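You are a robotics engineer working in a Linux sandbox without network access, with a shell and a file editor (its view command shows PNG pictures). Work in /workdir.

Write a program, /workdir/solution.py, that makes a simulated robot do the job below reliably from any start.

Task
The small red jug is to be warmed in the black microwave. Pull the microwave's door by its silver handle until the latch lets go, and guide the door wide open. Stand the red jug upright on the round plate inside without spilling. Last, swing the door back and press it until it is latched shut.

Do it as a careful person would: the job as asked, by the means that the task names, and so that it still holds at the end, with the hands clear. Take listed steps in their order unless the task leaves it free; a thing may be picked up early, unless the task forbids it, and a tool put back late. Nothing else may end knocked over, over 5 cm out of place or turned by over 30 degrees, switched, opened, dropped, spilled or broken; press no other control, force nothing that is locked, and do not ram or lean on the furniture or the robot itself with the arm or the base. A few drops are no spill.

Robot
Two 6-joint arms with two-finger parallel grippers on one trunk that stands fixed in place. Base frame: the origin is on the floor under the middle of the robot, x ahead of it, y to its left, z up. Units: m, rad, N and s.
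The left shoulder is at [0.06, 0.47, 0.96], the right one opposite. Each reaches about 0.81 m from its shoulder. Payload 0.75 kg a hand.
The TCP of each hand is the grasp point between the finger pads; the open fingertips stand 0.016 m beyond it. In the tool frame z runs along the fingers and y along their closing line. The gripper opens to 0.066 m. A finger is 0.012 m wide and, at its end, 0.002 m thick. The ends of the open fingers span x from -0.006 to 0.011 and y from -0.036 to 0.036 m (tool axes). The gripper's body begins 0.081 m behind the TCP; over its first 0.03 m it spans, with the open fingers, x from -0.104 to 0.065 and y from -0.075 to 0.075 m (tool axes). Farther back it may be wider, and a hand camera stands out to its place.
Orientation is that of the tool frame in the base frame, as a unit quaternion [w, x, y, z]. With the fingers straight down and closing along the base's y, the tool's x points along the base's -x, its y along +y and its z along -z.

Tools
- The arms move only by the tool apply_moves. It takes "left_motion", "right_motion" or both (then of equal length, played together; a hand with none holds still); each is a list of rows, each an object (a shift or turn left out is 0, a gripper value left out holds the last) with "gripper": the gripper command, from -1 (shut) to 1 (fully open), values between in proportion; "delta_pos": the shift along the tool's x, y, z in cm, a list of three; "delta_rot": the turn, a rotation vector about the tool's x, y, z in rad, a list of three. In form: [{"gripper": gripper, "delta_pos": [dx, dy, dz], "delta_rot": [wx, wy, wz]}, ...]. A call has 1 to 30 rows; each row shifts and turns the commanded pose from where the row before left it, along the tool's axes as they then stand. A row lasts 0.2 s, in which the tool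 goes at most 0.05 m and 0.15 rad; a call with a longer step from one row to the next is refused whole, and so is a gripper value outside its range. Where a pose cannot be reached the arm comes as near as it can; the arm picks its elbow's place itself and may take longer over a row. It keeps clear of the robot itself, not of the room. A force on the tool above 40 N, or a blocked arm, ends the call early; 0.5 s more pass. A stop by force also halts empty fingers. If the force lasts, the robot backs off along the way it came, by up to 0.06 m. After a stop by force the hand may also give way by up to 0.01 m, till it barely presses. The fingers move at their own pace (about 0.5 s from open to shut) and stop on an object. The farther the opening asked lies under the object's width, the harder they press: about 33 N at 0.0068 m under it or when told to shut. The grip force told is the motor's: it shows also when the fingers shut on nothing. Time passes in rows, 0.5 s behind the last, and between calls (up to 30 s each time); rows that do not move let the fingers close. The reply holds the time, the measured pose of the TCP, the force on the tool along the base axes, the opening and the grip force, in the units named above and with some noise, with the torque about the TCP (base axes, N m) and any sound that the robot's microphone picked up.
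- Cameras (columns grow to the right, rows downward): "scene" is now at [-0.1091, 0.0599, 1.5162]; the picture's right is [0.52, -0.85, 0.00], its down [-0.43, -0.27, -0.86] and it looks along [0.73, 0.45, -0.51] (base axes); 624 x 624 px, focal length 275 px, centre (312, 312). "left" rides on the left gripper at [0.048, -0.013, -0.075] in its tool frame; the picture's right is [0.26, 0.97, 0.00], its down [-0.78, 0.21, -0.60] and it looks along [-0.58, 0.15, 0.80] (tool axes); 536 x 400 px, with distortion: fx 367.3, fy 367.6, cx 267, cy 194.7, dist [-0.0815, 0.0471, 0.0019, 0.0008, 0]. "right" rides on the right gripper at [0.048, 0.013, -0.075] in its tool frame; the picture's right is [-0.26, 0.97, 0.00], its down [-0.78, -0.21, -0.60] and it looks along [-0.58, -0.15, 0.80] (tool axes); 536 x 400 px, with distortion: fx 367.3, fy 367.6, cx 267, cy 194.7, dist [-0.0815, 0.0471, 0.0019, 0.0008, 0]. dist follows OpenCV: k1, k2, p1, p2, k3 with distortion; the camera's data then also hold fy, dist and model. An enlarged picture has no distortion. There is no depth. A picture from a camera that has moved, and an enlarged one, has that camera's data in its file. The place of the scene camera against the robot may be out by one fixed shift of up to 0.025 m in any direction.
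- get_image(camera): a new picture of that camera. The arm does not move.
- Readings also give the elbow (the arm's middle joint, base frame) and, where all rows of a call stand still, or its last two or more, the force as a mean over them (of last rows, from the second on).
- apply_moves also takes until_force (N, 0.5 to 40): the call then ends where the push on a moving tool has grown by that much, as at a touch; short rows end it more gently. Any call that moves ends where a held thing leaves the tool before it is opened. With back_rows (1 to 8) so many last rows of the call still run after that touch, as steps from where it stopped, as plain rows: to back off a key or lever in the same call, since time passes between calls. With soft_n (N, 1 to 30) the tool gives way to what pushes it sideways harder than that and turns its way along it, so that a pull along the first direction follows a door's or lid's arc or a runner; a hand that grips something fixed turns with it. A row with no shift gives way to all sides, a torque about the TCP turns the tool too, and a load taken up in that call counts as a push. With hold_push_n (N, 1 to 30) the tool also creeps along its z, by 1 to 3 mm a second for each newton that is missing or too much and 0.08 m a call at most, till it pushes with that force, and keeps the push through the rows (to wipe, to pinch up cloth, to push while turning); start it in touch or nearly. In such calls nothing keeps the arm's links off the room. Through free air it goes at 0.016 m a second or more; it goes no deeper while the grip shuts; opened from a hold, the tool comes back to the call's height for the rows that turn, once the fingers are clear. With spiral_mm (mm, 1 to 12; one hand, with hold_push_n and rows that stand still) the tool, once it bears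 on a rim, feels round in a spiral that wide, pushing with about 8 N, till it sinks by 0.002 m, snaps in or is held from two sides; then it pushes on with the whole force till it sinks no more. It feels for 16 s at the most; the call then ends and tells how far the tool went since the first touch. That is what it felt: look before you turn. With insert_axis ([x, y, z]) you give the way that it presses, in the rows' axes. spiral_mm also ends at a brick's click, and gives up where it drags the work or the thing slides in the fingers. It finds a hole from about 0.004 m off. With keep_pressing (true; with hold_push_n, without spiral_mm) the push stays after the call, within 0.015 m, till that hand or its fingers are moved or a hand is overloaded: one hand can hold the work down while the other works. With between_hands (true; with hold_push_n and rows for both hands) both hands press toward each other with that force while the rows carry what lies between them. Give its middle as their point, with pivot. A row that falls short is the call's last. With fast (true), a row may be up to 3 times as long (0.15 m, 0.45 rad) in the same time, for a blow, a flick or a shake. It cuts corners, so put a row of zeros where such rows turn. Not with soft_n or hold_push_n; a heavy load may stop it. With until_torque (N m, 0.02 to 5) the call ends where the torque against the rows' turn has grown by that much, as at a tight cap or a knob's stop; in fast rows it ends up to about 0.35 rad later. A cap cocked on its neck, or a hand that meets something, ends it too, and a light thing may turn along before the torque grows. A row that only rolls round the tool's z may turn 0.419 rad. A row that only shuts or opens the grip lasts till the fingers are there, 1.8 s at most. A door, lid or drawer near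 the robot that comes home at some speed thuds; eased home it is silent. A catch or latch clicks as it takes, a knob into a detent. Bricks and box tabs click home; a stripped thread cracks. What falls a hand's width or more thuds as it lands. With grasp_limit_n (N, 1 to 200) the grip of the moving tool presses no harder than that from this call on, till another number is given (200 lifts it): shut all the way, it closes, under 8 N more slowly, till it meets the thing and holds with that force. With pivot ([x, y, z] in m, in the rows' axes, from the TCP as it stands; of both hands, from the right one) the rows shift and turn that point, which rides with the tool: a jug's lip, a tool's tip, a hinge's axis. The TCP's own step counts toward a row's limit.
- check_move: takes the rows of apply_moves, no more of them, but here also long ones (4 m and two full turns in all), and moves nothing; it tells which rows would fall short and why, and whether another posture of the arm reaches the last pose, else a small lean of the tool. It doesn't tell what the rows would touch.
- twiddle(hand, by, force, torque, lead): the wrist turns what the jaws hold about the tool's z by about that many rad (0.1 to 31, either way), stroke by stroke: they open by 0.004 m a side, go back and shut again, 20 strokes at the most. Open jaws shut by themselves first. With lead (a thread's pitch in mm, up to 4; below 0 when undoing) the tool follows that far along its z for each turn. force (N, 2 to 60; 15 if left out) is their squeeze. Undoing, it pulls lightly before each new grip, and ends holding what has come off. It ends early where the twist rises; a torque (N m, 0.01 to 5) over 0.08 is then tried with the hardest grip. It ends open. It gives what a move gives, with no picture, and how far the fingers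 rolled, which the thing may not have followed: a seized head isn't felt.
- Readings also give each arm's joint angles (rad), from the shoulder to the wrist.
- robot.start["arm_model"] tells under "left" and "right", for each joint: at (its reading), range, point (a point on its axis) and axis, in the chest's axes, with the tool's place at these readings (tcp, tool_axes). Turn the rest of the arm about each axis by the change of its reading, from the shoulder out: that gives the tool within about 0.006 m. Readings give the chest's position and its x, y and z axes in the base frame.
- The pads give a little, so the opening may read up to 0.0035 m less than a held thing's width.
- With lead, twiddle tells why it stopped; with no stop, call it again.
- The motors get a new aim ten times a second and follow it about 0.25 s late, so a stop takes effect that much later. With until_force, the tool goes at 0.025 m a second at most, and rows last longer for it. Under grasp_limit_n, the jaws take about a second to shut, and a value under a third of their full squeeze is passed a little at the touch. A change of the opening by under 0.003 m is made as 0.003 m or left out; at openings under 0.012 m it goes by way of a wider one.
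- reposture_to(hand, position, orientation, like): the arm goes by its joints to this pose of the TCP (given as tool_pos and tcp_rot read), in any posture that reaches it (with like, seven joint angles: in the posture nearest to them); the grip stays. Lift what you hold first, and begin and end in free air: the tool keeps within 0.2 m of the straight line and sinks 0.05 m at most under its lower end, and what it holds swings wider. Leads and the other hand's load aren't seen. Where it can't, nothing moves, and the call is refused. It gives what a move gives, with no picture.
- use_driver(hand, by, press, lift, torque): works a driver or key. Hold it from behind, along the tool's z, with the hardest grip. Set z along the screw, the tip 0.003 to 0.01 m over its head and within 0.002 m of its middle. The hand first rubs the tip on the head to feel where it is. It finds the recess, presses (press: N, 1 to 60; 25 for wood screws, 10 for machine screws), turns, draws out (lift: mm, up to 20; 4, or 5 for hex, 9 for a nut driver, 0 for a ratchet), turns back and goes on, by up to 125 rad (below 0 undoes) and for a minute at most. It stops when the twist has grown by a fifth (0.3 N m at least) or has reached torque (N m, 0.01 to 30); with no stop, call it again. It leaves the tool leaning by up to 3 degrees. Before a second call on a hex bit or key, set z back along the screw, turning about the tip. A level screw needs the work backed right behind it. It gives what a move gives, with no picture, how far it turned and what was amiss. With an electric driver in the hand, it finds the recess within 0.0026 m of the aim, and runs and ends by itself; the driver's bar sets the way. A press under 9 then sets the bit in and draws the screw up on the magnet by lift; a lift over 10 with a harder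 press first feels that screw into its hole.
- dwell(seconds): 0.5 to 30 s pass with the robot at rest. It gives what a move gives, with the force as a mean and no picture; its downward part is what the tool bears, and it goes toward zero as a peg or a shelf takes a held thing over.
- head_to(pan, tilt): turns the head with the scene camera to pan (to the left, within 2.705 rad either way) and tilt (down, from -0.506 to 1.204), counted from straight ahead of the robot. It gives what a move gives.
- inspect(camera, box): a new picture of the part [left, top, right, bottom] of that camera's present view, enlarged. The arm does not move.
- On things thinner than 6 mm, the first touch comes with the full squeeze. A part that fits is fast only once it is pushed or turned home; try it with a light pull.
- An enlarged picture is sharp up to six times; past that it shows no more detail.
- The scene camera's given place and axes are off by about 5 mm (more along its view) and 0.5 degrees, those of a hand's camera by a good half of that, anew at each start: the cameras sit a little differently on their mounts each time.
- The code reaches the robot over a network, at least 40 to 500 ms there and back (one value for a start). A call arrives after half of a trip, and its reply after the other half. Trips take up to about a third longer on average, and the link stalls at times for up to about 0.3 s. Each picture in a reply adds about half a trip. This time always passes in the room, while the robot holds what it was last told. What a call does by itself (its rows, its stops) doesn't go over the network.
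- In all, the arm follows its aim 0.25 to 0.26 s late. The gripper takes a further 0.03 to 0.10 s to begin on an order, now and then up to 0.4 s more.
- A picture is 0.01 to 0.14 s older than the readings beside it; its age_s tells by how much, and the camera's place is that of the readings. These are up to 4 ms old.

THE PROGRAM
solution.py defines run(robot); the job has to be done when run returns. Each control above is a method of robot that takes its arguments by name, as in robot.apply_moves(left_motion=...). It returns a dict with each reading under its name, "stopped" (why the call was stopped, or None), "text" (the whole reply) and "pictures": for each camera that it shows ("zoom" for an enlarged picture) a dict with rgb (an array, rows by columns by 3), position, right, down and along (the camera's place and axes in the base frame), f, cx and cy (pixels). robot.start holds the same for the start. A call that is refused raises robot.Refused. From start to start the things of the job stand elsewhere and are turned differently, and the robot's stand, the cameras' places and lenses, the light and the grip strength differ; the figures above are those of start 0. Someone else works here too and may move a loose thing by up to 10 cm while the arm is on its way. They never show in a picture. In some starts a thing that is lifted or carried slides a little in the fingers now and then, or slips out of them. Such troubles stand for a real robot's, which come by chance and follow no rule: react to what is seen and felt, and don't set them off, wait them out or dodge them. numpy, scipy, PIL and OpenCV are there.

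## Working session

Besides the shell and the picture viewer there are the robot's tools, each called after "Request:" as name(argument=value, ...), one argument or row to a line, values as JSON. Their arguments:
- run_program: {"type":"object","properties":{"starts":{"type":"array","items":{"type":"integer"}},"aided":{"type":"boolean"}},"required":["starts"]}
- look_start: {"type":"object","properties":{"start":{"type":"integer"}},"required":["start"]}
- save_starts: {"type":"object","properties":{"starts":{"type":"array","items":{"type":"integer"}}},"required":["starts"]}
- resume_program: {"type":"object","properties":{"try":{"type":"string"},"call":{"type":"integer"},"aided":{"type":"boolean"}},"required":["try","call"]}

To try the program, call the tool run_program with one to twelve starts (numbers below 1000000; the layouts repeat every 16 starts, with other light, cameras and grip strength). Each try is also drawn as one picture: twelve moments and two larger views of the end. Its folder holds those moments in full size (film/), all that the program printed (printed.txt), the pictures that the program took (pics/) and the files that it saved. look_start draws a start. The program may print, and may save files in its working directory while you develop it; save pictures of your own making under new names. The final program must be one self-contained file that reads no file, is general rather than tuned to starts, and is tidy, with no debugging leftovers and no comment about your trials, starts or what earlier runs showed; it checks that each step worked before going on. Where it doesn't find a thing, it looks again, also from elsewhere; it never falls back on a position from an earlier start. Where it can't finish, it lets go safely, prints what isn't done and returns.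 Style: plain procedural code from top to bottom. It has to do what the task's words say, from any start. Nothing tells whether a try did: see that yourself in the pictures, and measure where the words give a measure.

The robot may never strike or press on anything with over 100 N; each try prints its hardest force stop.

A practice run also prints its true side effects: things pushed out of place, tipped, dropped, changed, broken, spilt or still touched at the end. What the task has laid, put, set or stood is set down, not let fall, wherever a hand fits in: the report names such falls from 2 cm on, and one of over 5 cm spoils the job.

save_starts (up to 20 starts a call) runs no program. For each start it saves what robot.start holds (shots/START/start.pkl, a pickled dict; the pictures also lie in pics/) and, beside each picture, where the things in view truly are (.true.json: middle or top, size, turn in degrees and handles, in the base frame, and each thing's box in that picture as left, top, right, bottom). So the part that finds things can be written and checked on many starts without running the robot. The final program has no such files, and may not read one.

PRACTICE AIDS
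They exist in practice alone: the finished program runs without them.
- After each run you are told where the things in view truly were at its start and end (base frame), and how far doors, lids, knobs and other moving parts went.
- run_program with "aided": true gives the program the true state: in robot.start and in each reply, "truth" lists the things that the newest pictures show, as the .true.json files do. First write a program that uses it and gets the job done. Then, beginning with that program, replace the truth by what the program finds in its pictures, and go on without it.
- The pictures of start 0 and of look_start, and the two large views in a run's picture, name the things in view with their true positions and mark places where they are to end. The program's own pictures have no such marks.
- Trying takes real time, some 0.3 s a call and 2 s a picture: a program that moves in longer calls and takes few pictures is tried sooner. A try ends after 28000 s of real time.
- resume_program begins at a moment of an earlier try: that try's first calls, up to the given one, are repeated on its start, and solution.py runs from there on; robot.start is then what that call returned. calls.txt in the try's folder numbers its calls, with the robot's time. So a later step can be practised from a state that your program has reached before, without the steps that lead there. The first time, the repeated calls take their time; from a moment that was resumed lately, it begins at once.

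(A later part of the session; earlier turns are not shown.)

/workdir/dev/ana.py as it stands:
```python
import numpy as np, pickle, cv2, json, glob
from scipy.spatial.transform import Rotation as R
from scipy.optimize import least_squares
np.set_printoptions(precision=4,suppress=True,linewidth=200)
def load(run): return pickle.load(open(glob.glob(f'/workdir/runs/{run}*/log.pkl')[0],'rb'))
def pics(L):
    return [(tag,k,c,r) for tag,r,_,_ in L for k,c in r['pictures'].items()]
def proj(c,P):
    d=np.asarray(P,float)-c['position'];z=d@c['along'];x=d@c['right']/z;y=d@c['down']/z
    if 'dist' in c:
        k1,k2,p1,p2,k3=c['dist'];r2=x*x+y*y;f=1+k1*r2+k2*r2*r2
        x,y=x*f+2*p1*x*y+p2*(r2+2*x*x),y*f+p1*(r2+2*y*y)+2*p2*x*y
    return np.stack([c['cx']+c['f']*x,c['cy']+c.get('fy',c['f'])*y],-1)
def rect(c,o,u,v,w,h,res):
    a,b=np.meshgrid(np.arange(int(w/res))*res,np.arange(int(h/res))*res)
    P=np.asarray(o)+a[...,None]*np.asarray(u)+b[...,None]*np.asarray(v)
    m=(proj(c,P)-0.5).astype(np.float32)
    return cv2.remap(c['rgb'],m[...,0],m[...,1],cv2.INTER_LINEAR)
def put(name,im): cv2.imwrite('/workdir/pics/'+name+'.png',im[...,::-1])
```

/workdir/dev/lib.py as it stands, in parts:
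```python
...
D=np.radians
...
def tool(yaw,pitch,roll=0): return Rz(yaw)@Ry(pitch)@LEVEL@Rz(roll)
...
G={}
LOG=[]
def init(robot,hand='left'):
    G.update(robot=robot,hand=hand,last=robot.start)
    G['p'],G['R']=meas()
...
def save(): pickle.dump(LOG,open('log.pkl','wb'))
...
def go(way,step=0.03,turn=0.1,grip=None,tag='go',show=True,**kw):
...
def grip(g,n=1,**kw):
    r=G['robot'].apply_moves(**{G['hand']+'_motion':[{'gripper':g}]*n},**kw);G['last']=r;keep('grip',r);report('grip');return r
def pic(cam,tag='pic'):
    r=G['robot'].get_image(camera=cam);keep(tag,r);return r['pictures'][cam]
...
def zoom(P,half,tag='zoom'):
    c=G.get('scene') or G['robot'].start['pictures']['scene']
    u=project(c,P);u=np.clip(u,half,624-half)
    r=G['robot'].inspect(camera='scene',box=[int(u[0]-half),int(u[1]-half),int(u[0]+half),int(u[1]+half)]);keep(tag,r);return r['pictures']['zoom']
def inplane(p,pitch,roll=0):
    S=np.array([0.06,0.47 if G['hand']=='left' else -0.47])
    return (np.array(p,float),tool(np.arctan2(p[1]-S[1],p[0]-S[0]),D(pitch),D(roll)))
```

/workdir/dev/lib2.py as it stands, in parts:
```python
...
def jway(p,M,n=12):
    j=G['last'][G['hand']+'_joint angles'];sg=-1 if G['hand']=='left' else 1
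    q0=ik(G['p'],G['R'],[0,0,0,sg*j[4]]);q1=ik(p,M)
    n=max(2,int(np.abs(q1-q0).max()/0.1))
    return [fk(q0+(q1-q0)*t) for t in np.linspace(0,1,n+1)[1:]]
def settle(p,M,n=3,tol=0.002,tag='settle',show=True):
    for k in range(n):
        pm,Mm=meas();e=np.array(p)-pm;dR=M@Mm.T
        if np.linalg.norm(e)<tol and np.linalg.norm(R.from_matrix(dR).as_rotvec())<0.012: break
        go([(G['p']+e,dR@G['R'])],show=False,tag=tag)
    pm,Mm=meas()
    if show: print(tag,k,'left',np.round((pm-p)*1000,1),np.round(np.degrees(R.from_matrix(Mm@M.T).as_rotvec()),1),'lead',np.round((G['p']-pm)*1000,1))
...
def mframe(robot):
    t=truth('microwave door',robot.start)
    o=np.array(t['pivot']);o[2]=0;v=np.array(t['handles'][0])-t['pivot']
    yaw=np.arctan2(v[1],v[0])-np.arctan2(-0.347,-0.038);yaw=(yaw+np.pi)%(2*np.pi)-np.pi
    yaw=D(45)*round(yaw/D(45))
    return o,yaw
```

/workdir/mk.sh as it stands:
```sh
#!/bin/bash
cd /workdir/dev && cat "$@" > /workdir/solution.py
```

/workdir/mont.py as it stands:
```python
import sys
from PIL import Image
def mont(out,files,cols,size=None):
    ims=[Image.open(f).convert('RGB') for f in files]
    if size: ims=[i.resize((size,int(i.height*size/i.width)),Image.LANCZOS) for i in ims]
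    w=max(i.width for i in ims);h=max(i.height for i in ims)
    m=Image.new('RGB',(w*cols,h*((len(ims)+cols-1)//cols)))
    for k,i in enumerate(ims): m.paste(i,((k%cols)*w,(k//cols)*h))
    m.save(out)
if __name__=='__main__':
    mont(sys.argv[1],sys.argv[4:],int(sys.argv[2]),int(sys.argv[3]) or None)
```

View /workdir/start0/pics/000_scene.png

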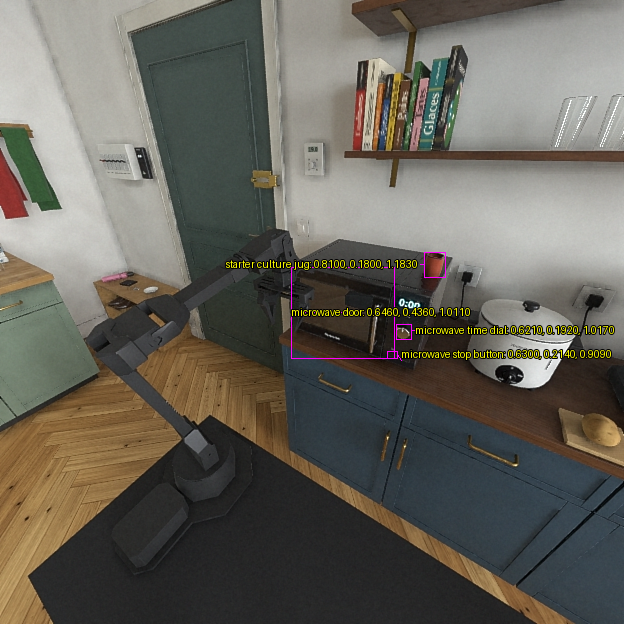

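```bash
cd /workdir; ls runs/007_start4 runs/007_start4/pics runs/009_start20/pics; cat dev/e3.py; cat dev/e4.py; ls pics | head -80
```

```text
runs/007_start4:
calls.txt
film
film.png
log.pkl
pics
printed.txt
solution.py

runs/007_start4/pics:
000_left.json
000_left.png
000_right.json
000_right.png
000_scene.json
000_scene.png
002_left.json
002_left.png
005_left.json
005_left.png
011_left.json
011_left.png
014_left.json
014_left.png
015_zoom.json
015_zoom.png

runs/009_start20/pics:
000_left.json
000_left.png
000_right.json
000_right.png
000_scene.json
000_scene.png
002_left.json
002_left.png
003_zoom.json
003_zoom.png
004_zoom.json
004_zoom.png
006_left.json
006_left.png
009_left.json
009_left.png
011_left.json
011_left.png
014_left.json
014_left.png
017_left.json
017_left.png
019_left.json
019_left.png
022_left.json
022_left.png
024_left.json
024_left.png
027_left.json
027_left.png
030_left.json
030_left.png
031_zoom.json
031_zoom.png
033_left.json
033_left.png
050_zoom.json
050_zoom.png
051_zoom.json
051_zoom.png
055_left.json
055_left.png
058_left.json
058_left.png
060_left.json
060_left.png
def names(r): print('   ',[(t['name'],t.get('centre')) for t in r.get('truth',[]) if 'microwave' not in t['name'] and t['name']!='book'])
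def run(robot):
    init(robot,'left')
    T=tool(0,D(40),D(90))
    go([([0.42,0.39,1.0],tool(0,D(55),D(45))),([0.49,0.39,0.795],T)],tag='pre',grip=0.3)
    pic('left')
    go([([0.55,0.39,0.745],T)],tag='at',step=0.015);pic('left')
    grip(-1)
    go([([0.50,0.39,0.745],T),([0.42,0.39,0.745],tool(0,D(50),D(90)))],tag='pull',step=0.015)
    grip(0.3)
    go([([0.39,0.39,0.80],tool(0,D(55),D(90))),([0.42,0.39,0.95],tool(0,D(90),D(90)))],tag='up',grip=1)
    pic('left');names(LOG[-1][1])
    go([([0.45,0.39,0.93],tool(0,D(95),0))],tag='up');pic('left');names(LOG[-1][1])
    zoom([0.5,0.39,0.75],100);names(LOG[-1][1])
    save()
def run(robot):
    o,yaw=mframe(robot)
    init(robot,'left' if o[1]>0 else 'right');keep('start',robot.start)
    W=lambda v:o+Rz(yaw)@np.array(v,float)
    side=1 if G['hand']=='left' else -1
    def view(p,yw,pitch,tag):
        P=W(p);M=tool(yaw+D(yw),D(pitch))
        if ik(P,M) is None: print('skip',tag);return
        go(jway(P,M),step=0.04,turn=0.14,tag=tag);pic(G['hand'],tag)
    view([-0.22,-0.33,1.15],-20,65,'v1')
    zoom(W([0,-0.25,1.03]),105,'front');zoom(truth('jug')['centre'],52,'jug')
    view([-0.2,-0.36,1.05],-20,45,'v2')
    view([-0.2,-0.36,1.0],-20,25,'v3')
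    view([-0.14,-0.38,1.12],-10,70,'v4')
    view([-0.18,-0.38,1.2],-10,75,'v5')
    view([-0.16,-0.40,1.0],0,15,'v6')
    view([-0.16,-0.33,1.02],-35,30,'v7')
    view([-0.14,-0.38,1.25],-15,50,'v8')
    view([-0.10,-0.38,1.22],-15,20,'v9')
    def hand(th,out=0,up=0,pitch=50):
        return W(Rz(-D(th))@np.array([-0.038-out,-0.347,1.04+up])),tool(yaw-D(th-30),D(pitch))
    def back(th,d):
        p,M=hand(th);return p-d*M[:,2],M
    go(jway(*back(0,0.05)),grip=0.6,tag='pre');settle(*back(0,0.05));pic(G['hand'],'pre')
    go([hand(0)],tag='at',step=0.015);settle(*hand(0));pic(G['hand'],'at');zoom(G['p']+[0,0,0.03],60)
    grip(-1);pic(G['hand'],'held')
    for th in (2,4,6,9,12): go([hand(th)],step=0.005,tag='pull%d'%th)
    top=95 if yaw==0 else 70
    for t0 in range(12,top,21): go([hand(t) for t in np.linspace(t0,min(top,t0+21),8)[1:]],tag='swing')
    print(truth('microwave door'))
    grip(0.3);go([back(top,0.05),(back(top,0.05)[0]+[0,0,0.13],hand(top,pitch=55)[1])],tag='off');robot.dwell(seconds=2)
    zoom(W([0.05,-0.2,1.0]),90,'cavity');zoom(W([-0.2,0,1.05]),130,'door');print(truth('microwave door'))
    if yaw==0:
        go(jway(W([-0.2,-0.2,1.25]),tool(yaw,D(70))),grip=1)
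        view([-0.2,-0.2,1.03],-5,40,'in1');view([-0.1,-0.2,0.99],-5,40,'in2');view([-0.1,-0.2,0.98],-5,18,'in3')
    save()
a.png
b.png
m0.png
m1.png
m2.png
m3.png
```

```bash
cd /workdir; python3 mont.py pics/a.png 3 536 runs/007_start4/pics/002_left.png runs/007_start4/pics/005_left.png runs/007_start4/pics/011_left.png runs/007_start4/pics/014_left.png runs/007_start4/pics/015_zoom.png; cat runs/007_start4/printed.txt | cut -c1-900; python3 - <<'E'
import json,glob
for s in range(16):
    t=json.load(open(glob.glob(f'/workdir/shots/{s}/pics/*scene*.true.json')[0]))
    t=t if isinstance(t,list) else t.get('things',t)
    print(s,[(x['name'][:12],[round(v,3) for v in x.get('centre',[0])],x.get('yaw')) for x in t if 'jug' in x['name']])
E
```

```text
pre t 4.4 p [0.4884 0.3884 0.7966] err [-1.6 -1.6  1.6] ypr [-0.1 40.2 89.9] e [-0.1  0.2  0. ] F [-7.4, 1.1, 8.2] w 0.0428 q [0.288, 0.44, 0.0, 2.34, -2.695, 0.529, 1.368] [] []
at t 6.5 p [0.5495 0.3897 0.7474] err [-0.5 -0.3  2.4] ypr [-0.  40.1 90.2] e [ 0.2  0.1 -0.2] F [-10.6, 0.7, 6.6] w 0.0428 q [0.234, 0.684, 0.0, 2.082, -2.77, 0.51, 1.389] [] []
grip t 7.9 p [0.5549 0.3892 0.7527] err [ 4.9 -0.8  7.7] ypr [ 0.2 39.  88.9] e [-0.9 -1.   0.9] F [-2.4, 0.8, 6.4] w 0.0101 q [0.236, 0.681, 0.0, 2.07, -2.759, 0.517, 1.403] [] []
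pull t 10.6 p [0.4321 0.388  0.7522] err [12.1 -2.   7.2] ypr [-0.3 47.8 88.2] e [-1.2 -2.2  1. ] F [17.6, -5.3, -2.9] w 0.0097 q [0.33, 0.499, 0.0, 2.456, -2.726, 0.564, 1.487] [] []
grip t 12.4 p [0.4324 0.3872 0.7524] err [12.4 -2.8  7.4] ypr [-0.5 47.7 87.3] e [-1.8 -2.3  1.5] F [2.7, -0.7, 2.2] w 0.0432 q [0.332, 0.499, 0.0, 2.456, -2.726, 0.562, 1.503] [] ["left hand out of reach, approached as far as the arm can: row 1 (row 1: the arm can't take that pose from this posture; short by 0.0 m and 0.052 rad)"]
up t 14.3 p [0.387  0.3939 0.8161] err [ -33.     3.9 -133.9] ypr [-0.  59.7 88.2] e [ -0.5 -30.3   1.7] F [0.9, -1.3, -4.2] w 0.0659 q [0.325, 0.115, 0.0, 2.522, -1.585, 0.162, 0.326] [] ["left hand out of reach, approached as far as the arm can: row 5 (row 5: the arm can't take that pose from this posture; short by 0.018 m and 0.07 rad)"]
    [('starter culture jug', [0.699, 0.189, 1.183]), ('first sideboard drawer', [0.624, 0.39, 0.721])]
up t 18.3 p [0.426  0.3917 0.8246] err [ -24.     1.7 -105.4] ypr [-1.8 63.6 -3.2] e [ -1.1 -31.3   1.4] F [-9.8, 3.4, 3.1] w 0.0659 q [0.267, 0.171, 0.0, 2.337, -0.517, 0.213, 0.773] [] []
    [('starter culture jug', [0.699, 0.189, 1.183]), ('first sideboard drawer', [0.624, 0.39, 0.721])]
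    [('starter culture jug', [0.699, 0.189, 1.183]), ('first sideboard drawer', [0.624, 0.39, 0.721]), ('fork', [0.604, 0.441, 0.696]), ('spoon', [0.604, 0.373, 0.698]), ('spoon', [0.604, 0.326, 0.698]), ('fork', [0.605, 0.49, 0.696]), ('spoon', [0.604, 0.276, 0.698]), ('spoon', [0.606, 0.229, 0.698]), ('fork', [0.605, 0.584, 0.696])]
0 [('starter cult', [0.81, 0.18, 1.183], 38.0)]
1 [('starter cult', [0.854, 0.368, 1.183], -21.0)]
2 [('starter cult', [0.798, 0.177, 1.183], 144.0)]
3 [('starter cult', [0.818, 0.277, 1.183], -17.0)]
4 [('starter cult', [0.699, 0.189, 1.183], 69.0)]
5 [('starter cult', [0.833, 0.187, 1.183], 143.0)]
6 [('starter cult', [0.779, 0.248, 1.183], -148.0)]
7 [('starter cult', [0.771, 0.392, 1.183], 109.0)]
8 [('starter cult', [0.724, 0.496, 1.183], 109.0)]
9 [('starter cult', [0.84, 0.246, 1.183], -146.0)]
10 [('starter cult', [0.842, 0.296, 1.183], 49.0)]
11 [('starter cult', [0.788, 0.308, 1.183], 134.0)]
12 [('starter cult', [0.861, 0.221, 1.183], -124.0)]
13 [('starter cult', [0.707, 0.237, 1.183], 122.0)]
14 [('starter cult', [0.866, 0.293, 1.183], 50.0)]
15 [('starter cult', [0.425, -0.621, 1.183], 41.0)]
```

View /workdir/pics/a.png

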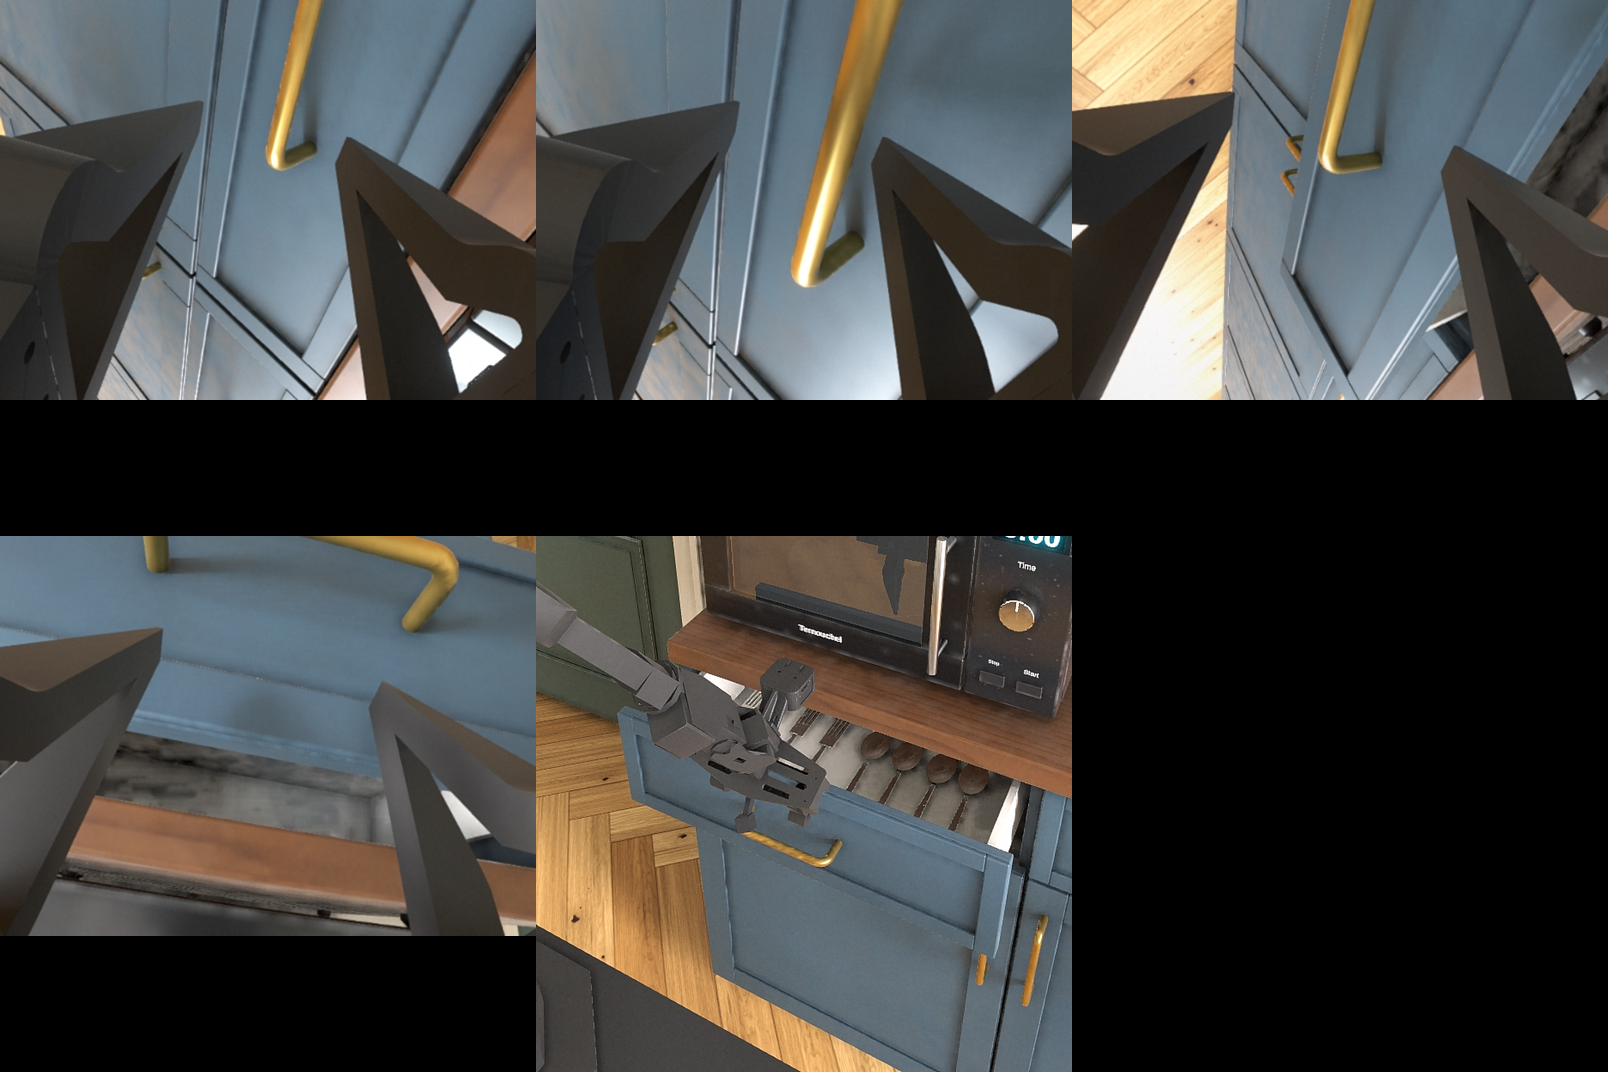

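```bash
cd /workdir/dev
python3 - <<'E'
from ana import *
s=pickle.load(open('/workdir/shots/0/start.pkl','rb'));c=s['pictures']['scene']
def hit(u,v,x):
    d=c['along']+(u-c['cx'])/c['f']*c['right']+(v-c['cy'])/c['f']*c['down'];t=(x-c['position'][0])/d[0];return c['position']+t*d
for u,v in((320,378),(348,392),(471,448),(515,465)): print(hit(u,v,0.548))
for u,v in((290,355),(407,400),(612,482),(405,430)): print(hit(u,v,0.582))
for t in s['truth'] if 'truth' in s else json.load(open(glob.glob('/workdir/shots/0/pics/*scene*.true.json')[0])): print(t)
E
```

```text
[0.548  0.4277 0.7864]
[0.548  0.3131 0.7774]
[ 0.548  -0.0804  0.7678]
[ 0.548  -0.1859  0.7763]
[0.582  0.5872 0.803 ]
[0.582  0.122  0.8165]
[ 0.582  -0.3712  0.8208]
[0.582  0.1046 0.6774]
time_s
things
```

```bash
cd /workdir/dev; cat > lib3.py <<'E'
def bar_pose(p,pitch,bar,side=1):
    p,M=inplane(p,pitch)
    y=np.cross(M[:,2],bar);y/=np.linalg.norm(y)
    if side*(y@M[:,0])>0: y=-y
    return p,np.stack([np.cross(y,M[:,2]),y,M[:,2]],1)
def things(r=None,skip=('microwave','book')):
    r=r or LOG[-1][1]
    return [(t['name'],t.get('centre'),t.get('size'),t.get('yaw')) for t in r.get('truth',[]) if not any(s in t['name'] for s in skip)]
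def pull_drawer(h,far,side=1):
    h=np.array(h,float);Y=[0,1,0]
    P=bar_pose(h,40,Y,side)
    go(jway(P[0]-0.06*P[1][:,2]+[-0.03,0,0.15],bar_pose(h,50,Y,side)[1]),grip=0.3,tag='over')
    go([(P[0]-0.05*P[1][:,2],P[1])],tag='pre');settle(P[0]-0.05*P[1][:,2],P[1])
    go([P],step=0.015,tag='at');grip(-1)
    way=[bar_pose(h-[s,0,0],40+45*s/0.25,Y,side) for s in np.linspace(0,far,12)[1:]]
    go(way,step=0.02,tag='pull');grip(0.1)
    p,M=way[-1]
    go([(p-0.04*M[:,2],M),bar_pose(p+[0,0,0.2],85,Y,side)],tag='off')
E
cat > e6.py <<'E'
def run(robot):
    o,yaw=mframe(robot)
    init(robot,'right')
    pull_drawer([0.548,o[1]-0.623-0.125,0.745],0.2,-1)
    go(jway(*inplane([0.25,-0.55,1.15],80)),grip=1)
    robot.head_to(pan=0.1,tilt=0.9);c=pic('scene');G['scene']=c;print(things())
    zoom([0.45,o[1]-0.74,0.72],110);print(things())
    last=G['last'];init(robot,'left');
    pull_drawer([0.548,min(o[1]-0.2,0.47),0.745],0.25,1)
    go(jway(*inplane([0.42,o[1]-0.25,0.95],110)),grip=1,tag='look');pic('left');print(things())
    go(jway(*inplane([0.42,o[1]-0.25,0.87],110)),grip=1,tag='look');pic('left')
    zoom([0.45,o[1]-0.25,0.72],70)
    save()
E
../mk.sh lib.py lib2.py lib3.py e6.py; python3 - <<'E'
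import pickle
s=pickle.load(open('/workdir/shots/0/start.pkl','rb'))
for j in s['arm_model']['left']['joints'] if 'joints' in s['arm_model']['left'] else [s['arm_model']['left']]: print(j)
print(s['arm_model']['right'])
E
```

```text
{'at': [0.20036, -0.27, 0.0, 1.58127, 0.00035, 1.83696, 0.19932], 'range': [[-3.05433, 3.05433], [-1.81514, 1.22173], [0.0, 0.0], [0.03491, 3.10669], [-3.05433, 3.05433], [-1.8326, 2.19911], [-3.05433, 3.05433]], 'point': [[0.06, 0.47, -0.048], [0.06, 0.47, 0.0], [0.06, 0.47, 0.0], [0.0378, 0.4745, 0.305], [0.2273, 0.436, 0.3563], [0.322, 0.4168, 0.382], [0.3213, 0.4169, 0.2772]], 'axis': [[0.0, 0.0, -1.0], [0.199, 0.98, 0.0], [0.0, 0.0, 0.0], [0.199, 0.98, 0.0], [-0.9472, 0.1924, -0.2565], [0.1991, 0.98, -0.0004], [0.0067, -0.001, 1.0]], 'slides': [False, False, False, False, False, False, False], 'tcp': [0.3207, 0.417, 0.1822], 'tool_axes': [[-1.0, 0.0004, 0.0059], [0.0004, 1.0, 0.0009], [-0.0059, 0.001, -1.0]]}
{'at': [-0.00087, -0.3351, 0.0, 1.58319, 0.00157, 1.90066, 0.00227], 'range': [[-3.05433, 3.05433], [-1.81514, 1.22173], [0.0, 0.0], [0.03491, 3.10669], [-3.05433, 3.05433], [-1.8326, 2.19911], [-3.05433, 3.05433]], 'point': [[0.06, -0.47, -0.0481], [0.06, -0.47, 0.0], [0.06, -0.47, 0.0], [0.0176, -0.47, 0.3029], [0.2072, -0.4701, 0.3663], [0.3021, -0.4702, 0.398], [0.3013, -0.47, 0.2933]], 'axis': [[0.0, 0.0, 1.0], [0.0008, 1.0, 0.0], [0.0, 0.0, 0.0], [0.0008, 1.0, 0.0], [0.9484, -0.0007, 0.3171], [0.0003, 1.0, 0.0014], [-0.0072, 0.0014, -1.0]], 'slides': [False, False, False, False, False, False, False], 'tcp': [0.3007, -0.4699, 0.1983], 'tool_axes': [[-1.0, 0.0034, 0.0064], [0.0035, 1.0, 0.0014], [-0.0064, 0.0014, -1.0]]}
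```

Request:
run_program(
  starts=[17],
  aided=true,
)

```text
start 17: the program ran to its end; ended at 70 s after 27 calls; force stops 1, the hardest at 40 N; side effects: place mat was pushed out of place; sideboard drawer1 was changed; sideboard drawer2 was changed; picture: runs/011_start17/film.png
truly, at the start (base frame, m): microwave door middle [0.646, 0.536, 1.011], turned to 0.0 degrees (shut 0.0, open 100.0); starter culture jug middle [0.854, 0.368, 1.183], turned -21.0 degrees; microwave time dial middle [0.621, 0.292, 1.017], turned to -0.0 degrees (shut 0.0, open 330.0); microwave stop button middle [0.63, 0.314, 0.909], slid to -0.0 (shut 0.0, open 0.002); microwave start button middle [0.63, 0.27, 0.909], slid to -0.0 (shut 0.0, open 0.002)
truly, at the end (base frame, m): microwave door middle [0.646, 0.536, 1.011], turned to 0.0 degrees (shut 0.0, open 100.0); starter culture jug middle [0.854, 0.368, 1.183], turned -21.0 degrees; first sideboard drawer middle [0.52, 0.49, 0.721], slid to 0.2287 (shut 0.0, open 0.32); spoon middle [0.5, 0.473, 0.698], turned 1.0 degrees; fork middle [0.5, 0.541, 0.696], turned -1.0 degrees; spoon middle [0.501, 0.426, 0.698], turned 0.0 degrees; spoon middle [0.5, 0.376, 0.698], turned -1.0 degrees; fork middle [0.502, 0.59, 0.696], turned 0.0 degrees; spoon middle [0.502, 0.329, 0.698], turned 1.0 degrees; fork middle [0.502, 0.637, 0.696], turned 0.0 degrees; microwave stop button middle [0.63, 0.314, 0.909], slid to -0.0 (shut 0.0, open 0.002); fork middle [0.501, 0.684, 0.696], turned -1.0 degrees; microwave start button middle [0.63, 0.27, 0.909], slid to -0.0 (shut 0.0, open 0.002); microwave time dial middle [0.621, 0.292, 1.017], turned to -0.0 degrees (shut 0.0, open 330.0); microwave turntable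 middle [0.826, 0.528, 0.908], turned to 0.0 degrees (shut 0.0, open 90.0)
truly, parts that move: microwave door turns from 0 (shut) to 100 (open) degrees: 0 at the start, 0 to 0 on the way, 0 at the end; microwave time dial turns from 0 (shut) to 330 (open) degrees: -0 at the start, -0 to -0 on the way, -0 at the end; microwave stop button slides from 0 (shut) to 2 (open) mm: -0 at the start, -0 to -0 on the way, -0 at the end; microwave start button slides from 0 (shut) to 2 (open) mm: -0 at the start, -0 to -0 on the way, -0 at the end; rice cooker heat dial turns from 210 (shut) to 0 (open) degrees: 210 at the start, 210 to 210 on the way, 210 at the end; second sideboard drawer slides from 0 (shut) to 320 (open) mm: 0 at the start, 0 to 186.4 on the way, 186 at the end; second sideboard door turns from 0 (shut) to 92 (open) degrees: 0 at the start, 0 to 0 on the way, 0 at the end; microwave turntable turns from 0 (shut) to 90 (open) degrees: 0 at the start, 0 to 0 on the way, 0 at the end
ar: 1, the hardest at 40 N']
pre t 46.0 p [0.5081 0.4707 0.7774] err [-1.6  0.7  0.3] ypr [ 0.1 40.5 89.9] e [-0.1  0.5  0.1] F [-7.1, 1.0, 8.2] w 0.043 q [0.0, 0.517, 0.0, 2.299, 0.005, -0.538, -1.573] [] ['stops so far: 1, the hardest at 40 N']
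settle 0 left [-1.6  0.7  0.3] [-0.1  0.5  0.1] lead [ 1.6 -0.7 -0.3]
at t 47.7 p [0.546  0.4697 0.7473] err [-2.  -0.3  2.3] ypr [ 0.2 40.  90.1] e [ 0.1 -0.   0.1] F [-11.1, -0.2, 6.7] w 0.043 q [0.002, 0.668, 0.0, 2.131, 0.007, -0.532, -1.576] [] ['stops so far: 1, the hardest at 40 N']
grip t 49.1 p [0.545  0.4698 0.7445] err [-3.  -0.2 -0.5] ypr [ 0.1 40.4 90.1] e [0.  0.4 0.1] F [-8.5, 0.6, 7.2] w 0.0097 q [0.002, 0.675, 0.0, 2.131, 0.007, -0.531, -1.576] [] ['stops so far: 1, the hardest at 40 N']
pull t 54.7 p [0.3208 0.4663 0.7551] err [22.8 -3.7 10.1] ypr [-0.9 80.7 88.9] e [-0.2 -4.3  0.2] F [20.5, -8.8, 5.9] w 0.0099 q [0.016, 0.25, 0.0, 2.564, -0.007, 0.166, -1.546] [] ['stops so far: 1, the hardest at 40 N']
grip t 56.2 p [0.3077 0.4692 0.7499] err [ 9.7 -0.8  4.9] ypr [-0. 83. 90.] e [ 0.  -2.  -0.1] F [6.3, -3.1, 3.4] w 0.0377 q [0.003, 0.258, 0.0, 2.581, -0.009, 0.18, -1.559] [] ['stops so far: 1, the hardest at 40 N']
off t 58.9 p [0.2965 0.4699 0.9384] err [-1.5 -0.1 -6.6] ypr [ 1.2 86.  91.2] e [0.1 1.  0. ] F [1.3, 0.1, -9.7] w 0.0367 q [0.003, -0.363, 0.0, 2.36, -0.003, 1.073, -1.566] [] ['stops so far: 1, the hardest at 40 N']
look t 66.0 p [0.4178 0.4735 0.9505] err [-2.2  0.5  0.5] ypr [-179.6   70.1 -179.7] e [-0.1 -0.1 -0.3] F [-15.7, -0.6, -4.2] w 0.0658 q [-0.009, 0.283, 0.0, 1.604, -0.002, 1.602, -0.009] [] ['stops so far: 1, the hardest at 40 N']
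[('starter culture jug', [0.854, 0.368, 1.183], [0.098, 0.051, 0.065], -21.0), ('first sideboard drawer', [0.52, 0.49, 0.721], None, None), ('spoon', [0.5, 0.473, 0.698], [0.194, 0.039, 0.007], 1.0), ('spoon', [0.501, 0.426, 0.698], [0.194, 0.039, 0.007], 0.0), ('fork', [0.5, 0.541, 0.696], [0.195, 0.022, 0.003], -1.0), ('spoon', [0.5, 0.376, 0.698], [0.194, 0.039, 0.007], -1.0), ('fork', [0.502, 0.59, 0.696], [0.195, 0.022, 0.003], 0.0), ('spoon', [0.502, 0.329, 0.698], [0.194, 0.039, 0.007], 1.0), ('fork', [0.502, 0.637, 0.696], [0.195, 0.022, 0.003], 0.0), ('fork', [0.501, 0.684, 0.696], [0.195, 0.022, 0.003], -1.0)]
look t 68.4 p [0.4211 0.4736 0.8746] err [1.1 0.6 4.6] ypr [-179.6   70.4 -179.7] e [-0.1 -0.4 -0.3] F [2.9, -0.3, 5.9] w 0.0658 q [-0.009, 0.391, 0.0, 1.71, -0.002, 1.382, -0.007] [] ['stops so far: 1, the hardest at 40 N']
```

```bash
cd /workdir; head -16 runs/011_start17/printed.txt | cut -c1-700; ls runs/011_start17/pics/*.png; python3 mont.py pics/a.png 3 600 $(ls runs/011_start17/pics/*.png | tail -5)
```

```text
over t 6.4 p [ 0.4828 -0.0611  0.9284] err [-1.2 -5.1 -5.2] ypr [ 41.4  51.3 -55.6] e [-1.1  0.7 -0.5] F [-11.7, -12.9, -0.7] w 0.043 q [0.782, 0.464, 0.0, 1.51, -0.08, 0.496, -0.855] [] []
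STOP None
pre t 8.5 p [ 0.5122 -0.0521  0.809 ] err [0. 0. 0.] ypr [ 42.3  42.9 -59.3] e [0. 0. 0.] F [-2.6, -2.5, 5.6] w 0.043 q [0.747, 0.731, 0.0, 1.564, -0.264, 0.024, -0.768] [] ["right hand out of reach, approached as far as the arm can: row 5 (row 5: the arm can't take that pose from this posture; short by 0.007 m and 0.017 rad)"]
STOP None
settle t 9.7 p [ 0.5121 -0.0526  0.8062] err [0. 0. 0.] ypr [ 42.3  43.  -59.4] e [0. 0. 0.] F [-4.5, -5.5, 6.4] w 0.043 q [0.747, 0.737, 0.0, 1.564, -0.279, 0.023, -0.752] [] ["right hand out of reach, approached as far as the arm can: row 1 (row 1: the arm can't take that pose from this posture; short by 0.015 m and 0.017 rad)"]
STOP None
settle t 11.0 p [ 0.513  -0.0526  0.8023] err [0. 0. 0.] ypr [ 42.7  42.7 -59. ] e [0. 0. 0.] F [-6.7, -7.7, 7.0] w 0.043 q [0.745, 0.747, 0.0, 1.564, -0.278, 0.007, -0.754] [] ["right hand out of reach, approached as far as the arm can: row 1 (row 1: the arm can't take that pose from this posture; short by 0.012 m and 0.017 rad)"]
settle 2 left [-0.4 -1.  -0.6] [-0.6  0.   0.1] lead [0.4 1.  0.6]
at t 14.1 p [ 0.5481 -0.0251  0.7456] err [ 0.1 -0.1  0.6] ypr [ 42.   40.1 -59.7] e [-0.1 -0.  -0.3] F [-20.4, -12.6, 9.6] w 0.043 q [0.74, 0.993, 0.0, 1.307, 0.183, -0.03, -1.222] [] []
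grip t 15.6 p [ 0.5483 -0.024   0.7461] err [0.3 1.  1.1] ypr [ 42.   39.8 -59.6] e [ 0.1 -0.1 -0.3] F [1.3, -0.4, 2.4] w 0.007 q [0.742, 0.995, 0.0, 1.304, 0.168, -0.033, -1.204] [] ['stops so far: 1, the hardest at 40 N', 'stopped in row 1 (right hand): the force on the tool passed its limit at 40 N (the readings are from after the stop); the commanded pose is now the measured one']
pull t 18.9 p [ 0.3613 -0.0249  0.7474] err [13.3  0.1  2.4] ypr [ 53.2  74.4 -36.2] e [ 0.9 -1.4 -1.4] F [11.1, 5.2, -2.7] w 0.0071 q [0.981, 0.78, 0.0, 1.484, -0.028, 0.607, -0.559] [] ['stops so far: 1, the hardest at 40 N']
grip t 21.6 p [ 0.36   -0.0244  0.7471] err [12.   0.6  2.1] ypr [ 53.5  74.4 -35.6] e [ 1.  -1.3 -1.8] F [-0.2, 2.0, 0.8] w 0.0359 q [0.983, 0.78, 0.0, 1.485, -0.023, 0.607, -0.557] [] ['stops so far: 1, the hardest at 40 N']
off t 24.4 p [ 0.3479 -0.0286  0.9343] err [ -0.1  -3.6 -10.7] ypr [ 52.8  85.8 -37. ] e [-0.9  0.2 -0.4] F [-2.5, -4.4, -8.6] w 0.036 q [0.995, 0.588, 0.0, 1.127, -0.007, 1.356, -0.571] [] ['stops so far: 1, the hardest at 40 N']
go t 31.2 p [ 0.2451 -0.5532  1.1457] err [-4.9 -3.2 -4.3] ypr [-12.8  79.8  10.2] e [ 1.6 -0.8  0.1] F [10.3, -4.0, 8.2] w 0.066 q [-0.464, -0.579, 0.0, 1.813, 0.044, 1.737, -0.054] [] ['stops so far: 1, the hardest at 40 N']
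[('starter culture jug', [0.854, 0.368, 1.183], [0.098, 0.051, 0.065], -21.0)]
[('starter culture jug', [0.854, 0.368, 1.183], [0.098, 0.051, 0.065], -21.0)]
runs/011_start17/pics/000_left.png
runs/011_start17/pics/000_right.png
runs/011_start17/pics/000_scene.png
runs/011_start17/pics/018_scene.png
runs/011_start17/pics/019_zoom.png
runs/011_start17/pics/033_left.png
runs/011_start17/pics/035_left.png
runs/011_start17/pics/036_zoom.png
```

View /workdir/pics/a.png

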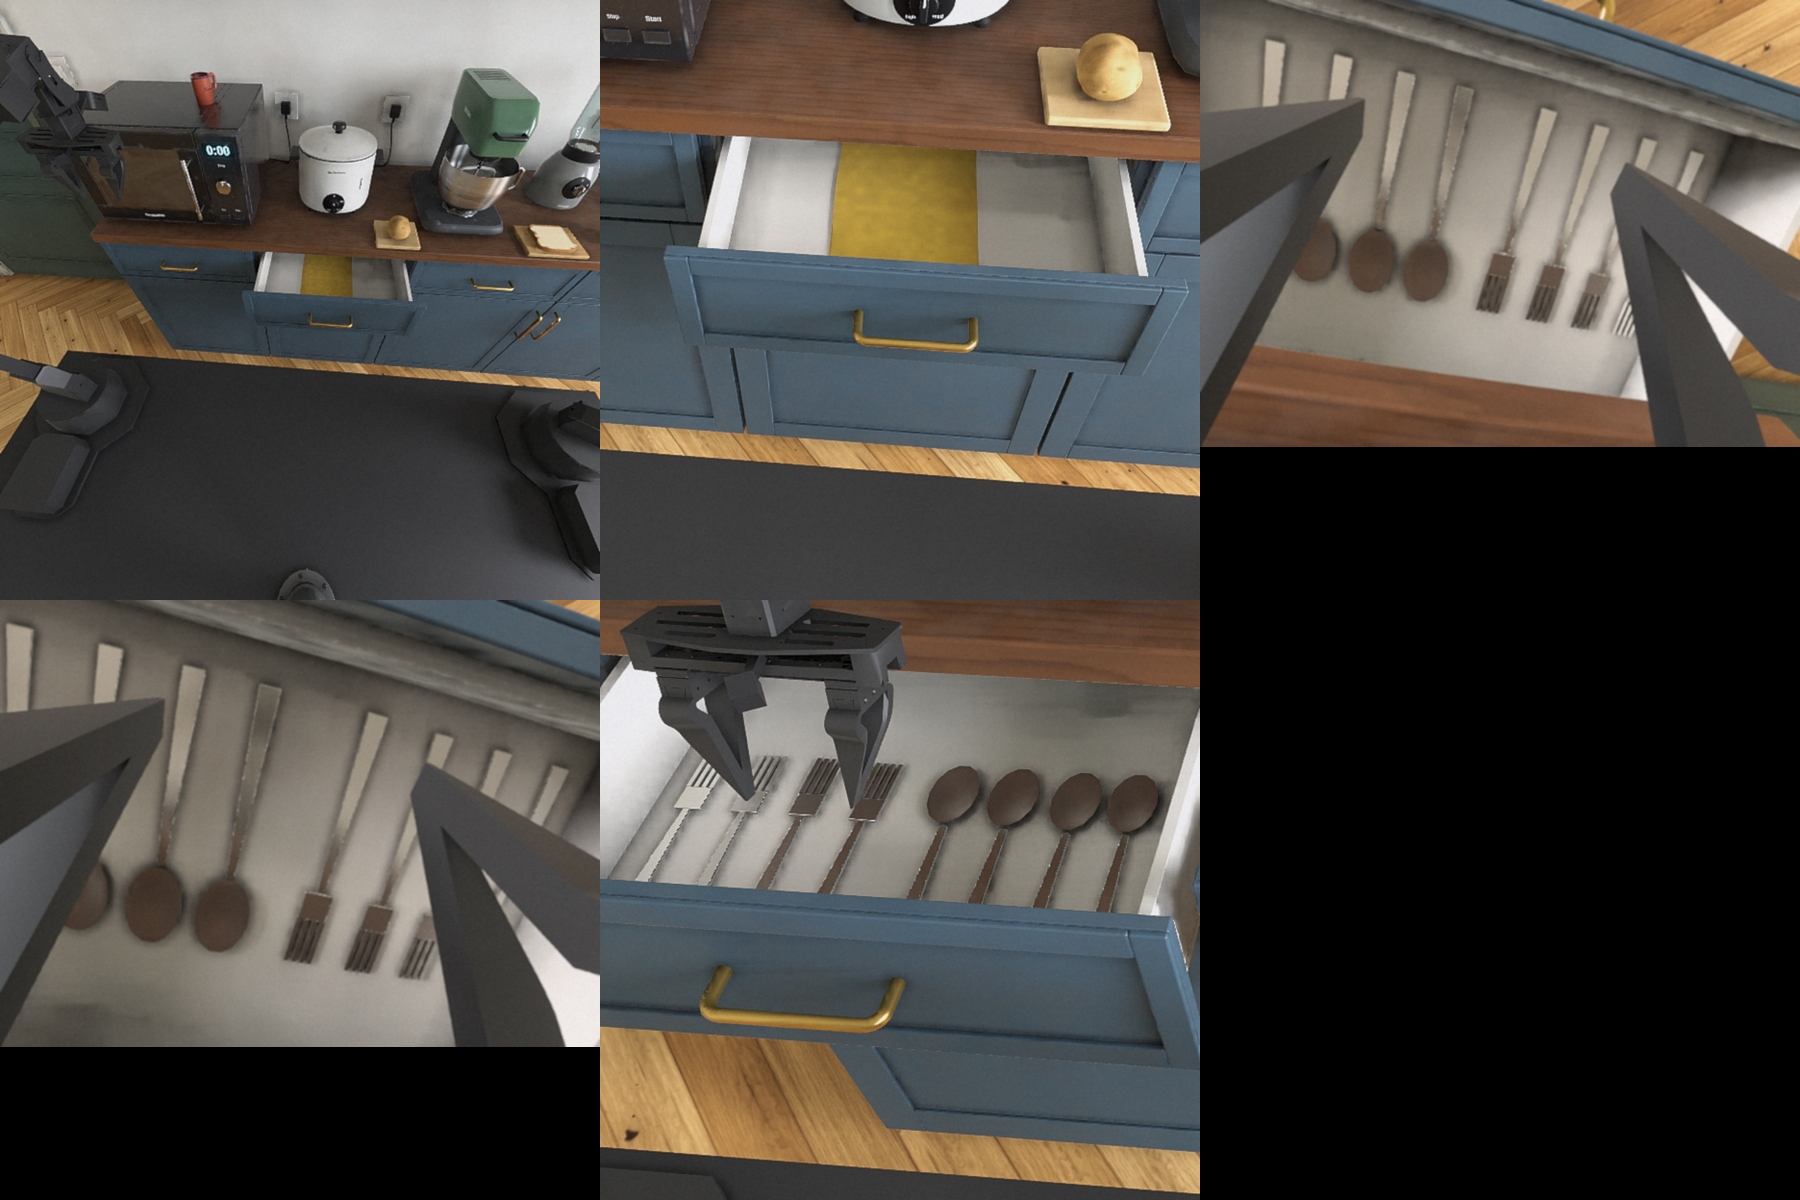

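```bash
cd /workdir/dev; tail -3 ../runs/011_start17/calls.txt | cut -c1-200; cat > e7.py <<'E'
def run(robot):
    init(robot,'left');G['scene']=robot.get_image(camera='scene')['pictures']['scene']
    y=0.473;T=tool(0,D(90))
    go([([0.45,y,0.86],T)],grip=-0.1);settle([0.45,y,0.86],T)
    go([([0.45,y,0.74],T)]);settle([0.45,y,0.74],T);pic('left');zoom([0.47,y,0.72],55)
    for z in (0.72,0.712,0.706,0.70): go([([G['p'][0],G['p'][1],z],T)],step=0.005,tag='down')
    pic('left')
    grip(-1);pic('left');print(things()[1:4])
    go([(G['p']+[0,0,0.05],T)],step=0.01,tag='lift');pic('left');print(things()[1:4])
    go([(G['p']+[0,0,0.18],T)],tag='lift');pic('left');zoom([0.5,y,0.9],55);print(things()[1:4])
    save()
E
../mk.sh lib.py lib2.py lib3.py e7.py
```

```text
25 68.4 s apply_moves
26 68.9 s get_image
27 69.6 s inspect
```

Request:
resume_program(
  try="011_start17",
  call=36,
  aided=true,
)

```text
refused: call: 1 to 27 in that try
```

Request:
resume_program(
  try="011_start17",
  call=27,
  aided=true,
)

```text
start 17: the program ran to its end; ended at 94 s after 19 calls; force stops 2, the hardest at 40 N; side effects: best spoon was pushed out of place; place mat was pushed out of place; sideboard drawer1 was changed; sideboard drawer2 was changed; best spoon is still touched; picture: runs/012_start17/film.png
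truly, at the start (base frame, m): microwave door middle [0.646, 0.536, 1.011], turned to 0.0 degrees (shut 0.0, open 100.0); starter culture jug middle [0.854, 0.368, 1.183], turned -21.0 degrees; microwave time dial middle [0.621, 0.292, 1.017], turned to -0.0 degrees (shut 0.0, open 330.0); microwave stop button middle [0.63, 0.314, 0.909], slid to -0.0 (shut 0.0, open 0.002); microwave start button middle [0.63, 0.27, 0.909], slid to -0.0 (shut 0.0, open 0.002)
truly, at the end (base frame, m): microwave door middle [0.646, 0.536, 1.011], turned to 0.0 degrees (shut 0.0, open 100.0); starter culture jug middle [0.854, 0.368, 1.183], turned -21.0 degrees; microwave plate top [0.826, 0.528, 0.912], turned -90.0 degrees; spoon middle [0.487, 0.476, 0.88], turned 2.0 degrees; first sideboard drawer middle [0.52, 0.49, 0.721], slid to 0.2287 (shut 0.0, open 0.32); microwave stop button middle [0.63, 0.314, 0.909], slid to -0.0 (shut 0.0, open 0.002); spoon middle [0.501, 0.426, 0.698], turned 0.0 degrees; fork middle [0.5, 0.541, 0.696], turned -1.0 degrees; spoon middle [0.5, 0.376, 0.698], turned -1.0 degrees; microwave time dial middle [0.621, 0.292, 1.017], turned to -0.0 degrees (shut 0.0, open 330.0); fork middle [0.502, 0.59, 0.696], turned 0.0 degrees; microwave start button middle [0.63, 0.27, 0.909], slid to -0.0 (shut 0.0, open 0.002); spoon middle [0.502, 0.329, 0.698], turned 1.0 degrees; fork middle [0.502, 0.637, 0.696], turned 0.0 degrees; fork middle [0.501, 0.684, 0.696], turned -1.0 degrees; microwave turntable middle [0.826, 0.528, 0.908], turned to 0.0 degrees (shut 0.0, open 90.0)
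truly, parts that move: microwave door turns from 0 (shut) to 100 (open) degrees: 0 at the start, 0 to 0 on the way, 0 at the end; microwave time dial turns from 0 (shut) to 330 (open) degrees: -0 at the start, -0 to -0 on the way, -0 at the end; microwave stop button slides from 0 (shut) to 2 (open) mm: -0 at the start, -0 to -0 on the way, -0 at the end; microwave start button slides from 0 (shut) to 2 (open) mm: -0 at the start, -0 to -0 on the way, -0 at the end; rice cooker heat dial turns from 210 (shut) to 0 (open) degrees: 210 at the start, 210 to 210 on the way, 210 at the end; second sideboard drawer slides from 0 (shut) to 320 (open) mm: 0 at the start, 0 to 186.4 on the way, 186 at the end; second sideboard door turns from 0 (shut) to 92 (open) degrees: 0 at the start, 0 to 0 on the way, 0 at the end; microwave turntable turns from 0 (shut) to 90 (open) degrees: 0 at the start, 0 to 0 on the way, 0 at the end
.4  0.9] [-0.1  0.3  0.1] lead [ 1.5 -0.4 -0.9]
down t 80.2 p [0.446  0.4734 0.7192] err [-4.   0.4 -0.8] ypr [-170.4   89.3 -170.7] e [-0.1  0.7  0.3] F [-10.9, -0.1, 7.2] w 0.0298 q [-0.01, 0.621, 0.0, 1.937, 0.003, 0.595, -0.009] [] ['stops so far: 1, the hardest at 40 N']
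down t 81.6 p [0.4459 0.4735 0.711 ] err [-4.1  0.5 -1. ] ypr [-168.5   89.4 -168.9] e [-0.1  0.6  0.3] F [-9.7, -0.7, 8.7] w 0.0298 q [-0.01, 0.644, 0.0, 1.934, 0.003, 0.574, -0.009] [] ['stops so far: 1, the hardest at 40 N']
down t 83.0 p [0.4464 0.4736 0.7107] err [-3.6  0.6  4.7] ypr [-165.8   89.5 -166.1] e [-0.1  0.5  0.2] F [-14.5, 2.0, 21.8] w 0.0296 q [-0.01, 0.644, 0.0, 1.932, 0.003, 0.574, -0.01] [] ['stops so far: 1, the hardest at 40 N']
STOP stopped in row 2 (left hand): the force on the tool passed its limit at 40 N (the readings are from after the stop); the commanded pose is now the measured one
down t 84.7 p [0.4469 0.4737 0.7108] err [0. 0. 0.] ypr [-166.1   89.5 -165.8] e [0. 0. 0.] F [-5.1, 0.3, 3.1] w 0.0298 q [-0.01, 0.646, 0.0, 1.932, 0.003, 0.574, -0.017] [] ['stops so far: 2, the hardest at 40 N', 'stopped in row 2 (left hand): the force on the tool passed its limit at 40 N (the readings are from after the stop); the commanded pose is now the measured one']
grip t 86.8 p [0.447  0.4737 0.7109] err [0.1 0.  0.1] ypr [-166.1   89.5 -165.8] e [0. 0. 0.] F [-5.7, 0.2, 2.1] w 0.0105 q [-0.01, 0.646, 0.0, 1.93, 0.002, 0.576, -0.017] [] ['stops so far: 2, the hardest at 40 N']
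[('first sideboard drawer', [0.52, 0.49, 0.721], None, None), ('spoon', [0.5, 0.473, 0.699], [0.194, 0.039, 0.007], 1.0), ('spoon', [0.501, 0.426, 0.698], [0.194, 0.039, 0.007], 0.0)]
lift t 89.7 p [0.4465 0.4743 0.7513] err [-0.4  0.6 -9.5] ypr [153.5  89.5 153.3] e [0.2 0.5 0.2] F [12.7, 1.0, -10.9] w 0.0105 q [-0.01, 0.534, 0.0, 1.946, -0.005, 0.672, -0.002] [] ['stops so far: 2, the hardest at 40 N']
[('spoon', [0.499, 0.474, 0.74], [0.194, 0.039, 0.007], 1.0), ('first sideboard drawer', [0.52, 0.49, 0.721], None, None), ('spoon', [0.501, 0.426, 0.698], [0.194, 0.039, 0.007], 0.0)]
lift t 92.8 p [0.4433 0.4737 0.9273] err [ -3.6   0.  -13.5] ypr [-179.9   88.5  179.9] e [-0.   1.5  0.2] F [0.8, -0.6, -9.7] w 0.0105 q [-0.01, 0.182, 0.0, 1.792, 0.0, 1.194, -0.007] [] ['stops so far: 2, the hardest at 40 N']
[('spoon', [0.487, 0.476, 0.88], [0.194, 0.039, 0.007], 2.0), ('first sideboard drawer', [0.52, 0.49, 0.721], None, None), ('spoon', [0.501, 0.426, 0.698], [0.194, 0.039, 0.007], 0.0)]
```

```bash
cd /workdir; ls runs | tail -3
```

```text
010_start31
011_start17
012_start17
```

```bash
cd /workdir; ls runs/012_start17/pics/*.png; python3 mont.py pics/a.png 4 480 $(ls runs/012_start17/pics/*.png | tail -7)
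```

```text
runs/012_start17/pics/037_zoom.png
runs/012_start17/pics/038_scene.png
runs/012_start17/pics/044_left.png
runs/012_start17/pics/045_zoom.png
runs/012_start17/pics/051_left.png
runs/012_start17/pics/053_left.png
runs/012_start17/pics/056_left.png
runs/012_start17/pics/058_left.png
runs/012_start17/pics/059_zoom.png
```

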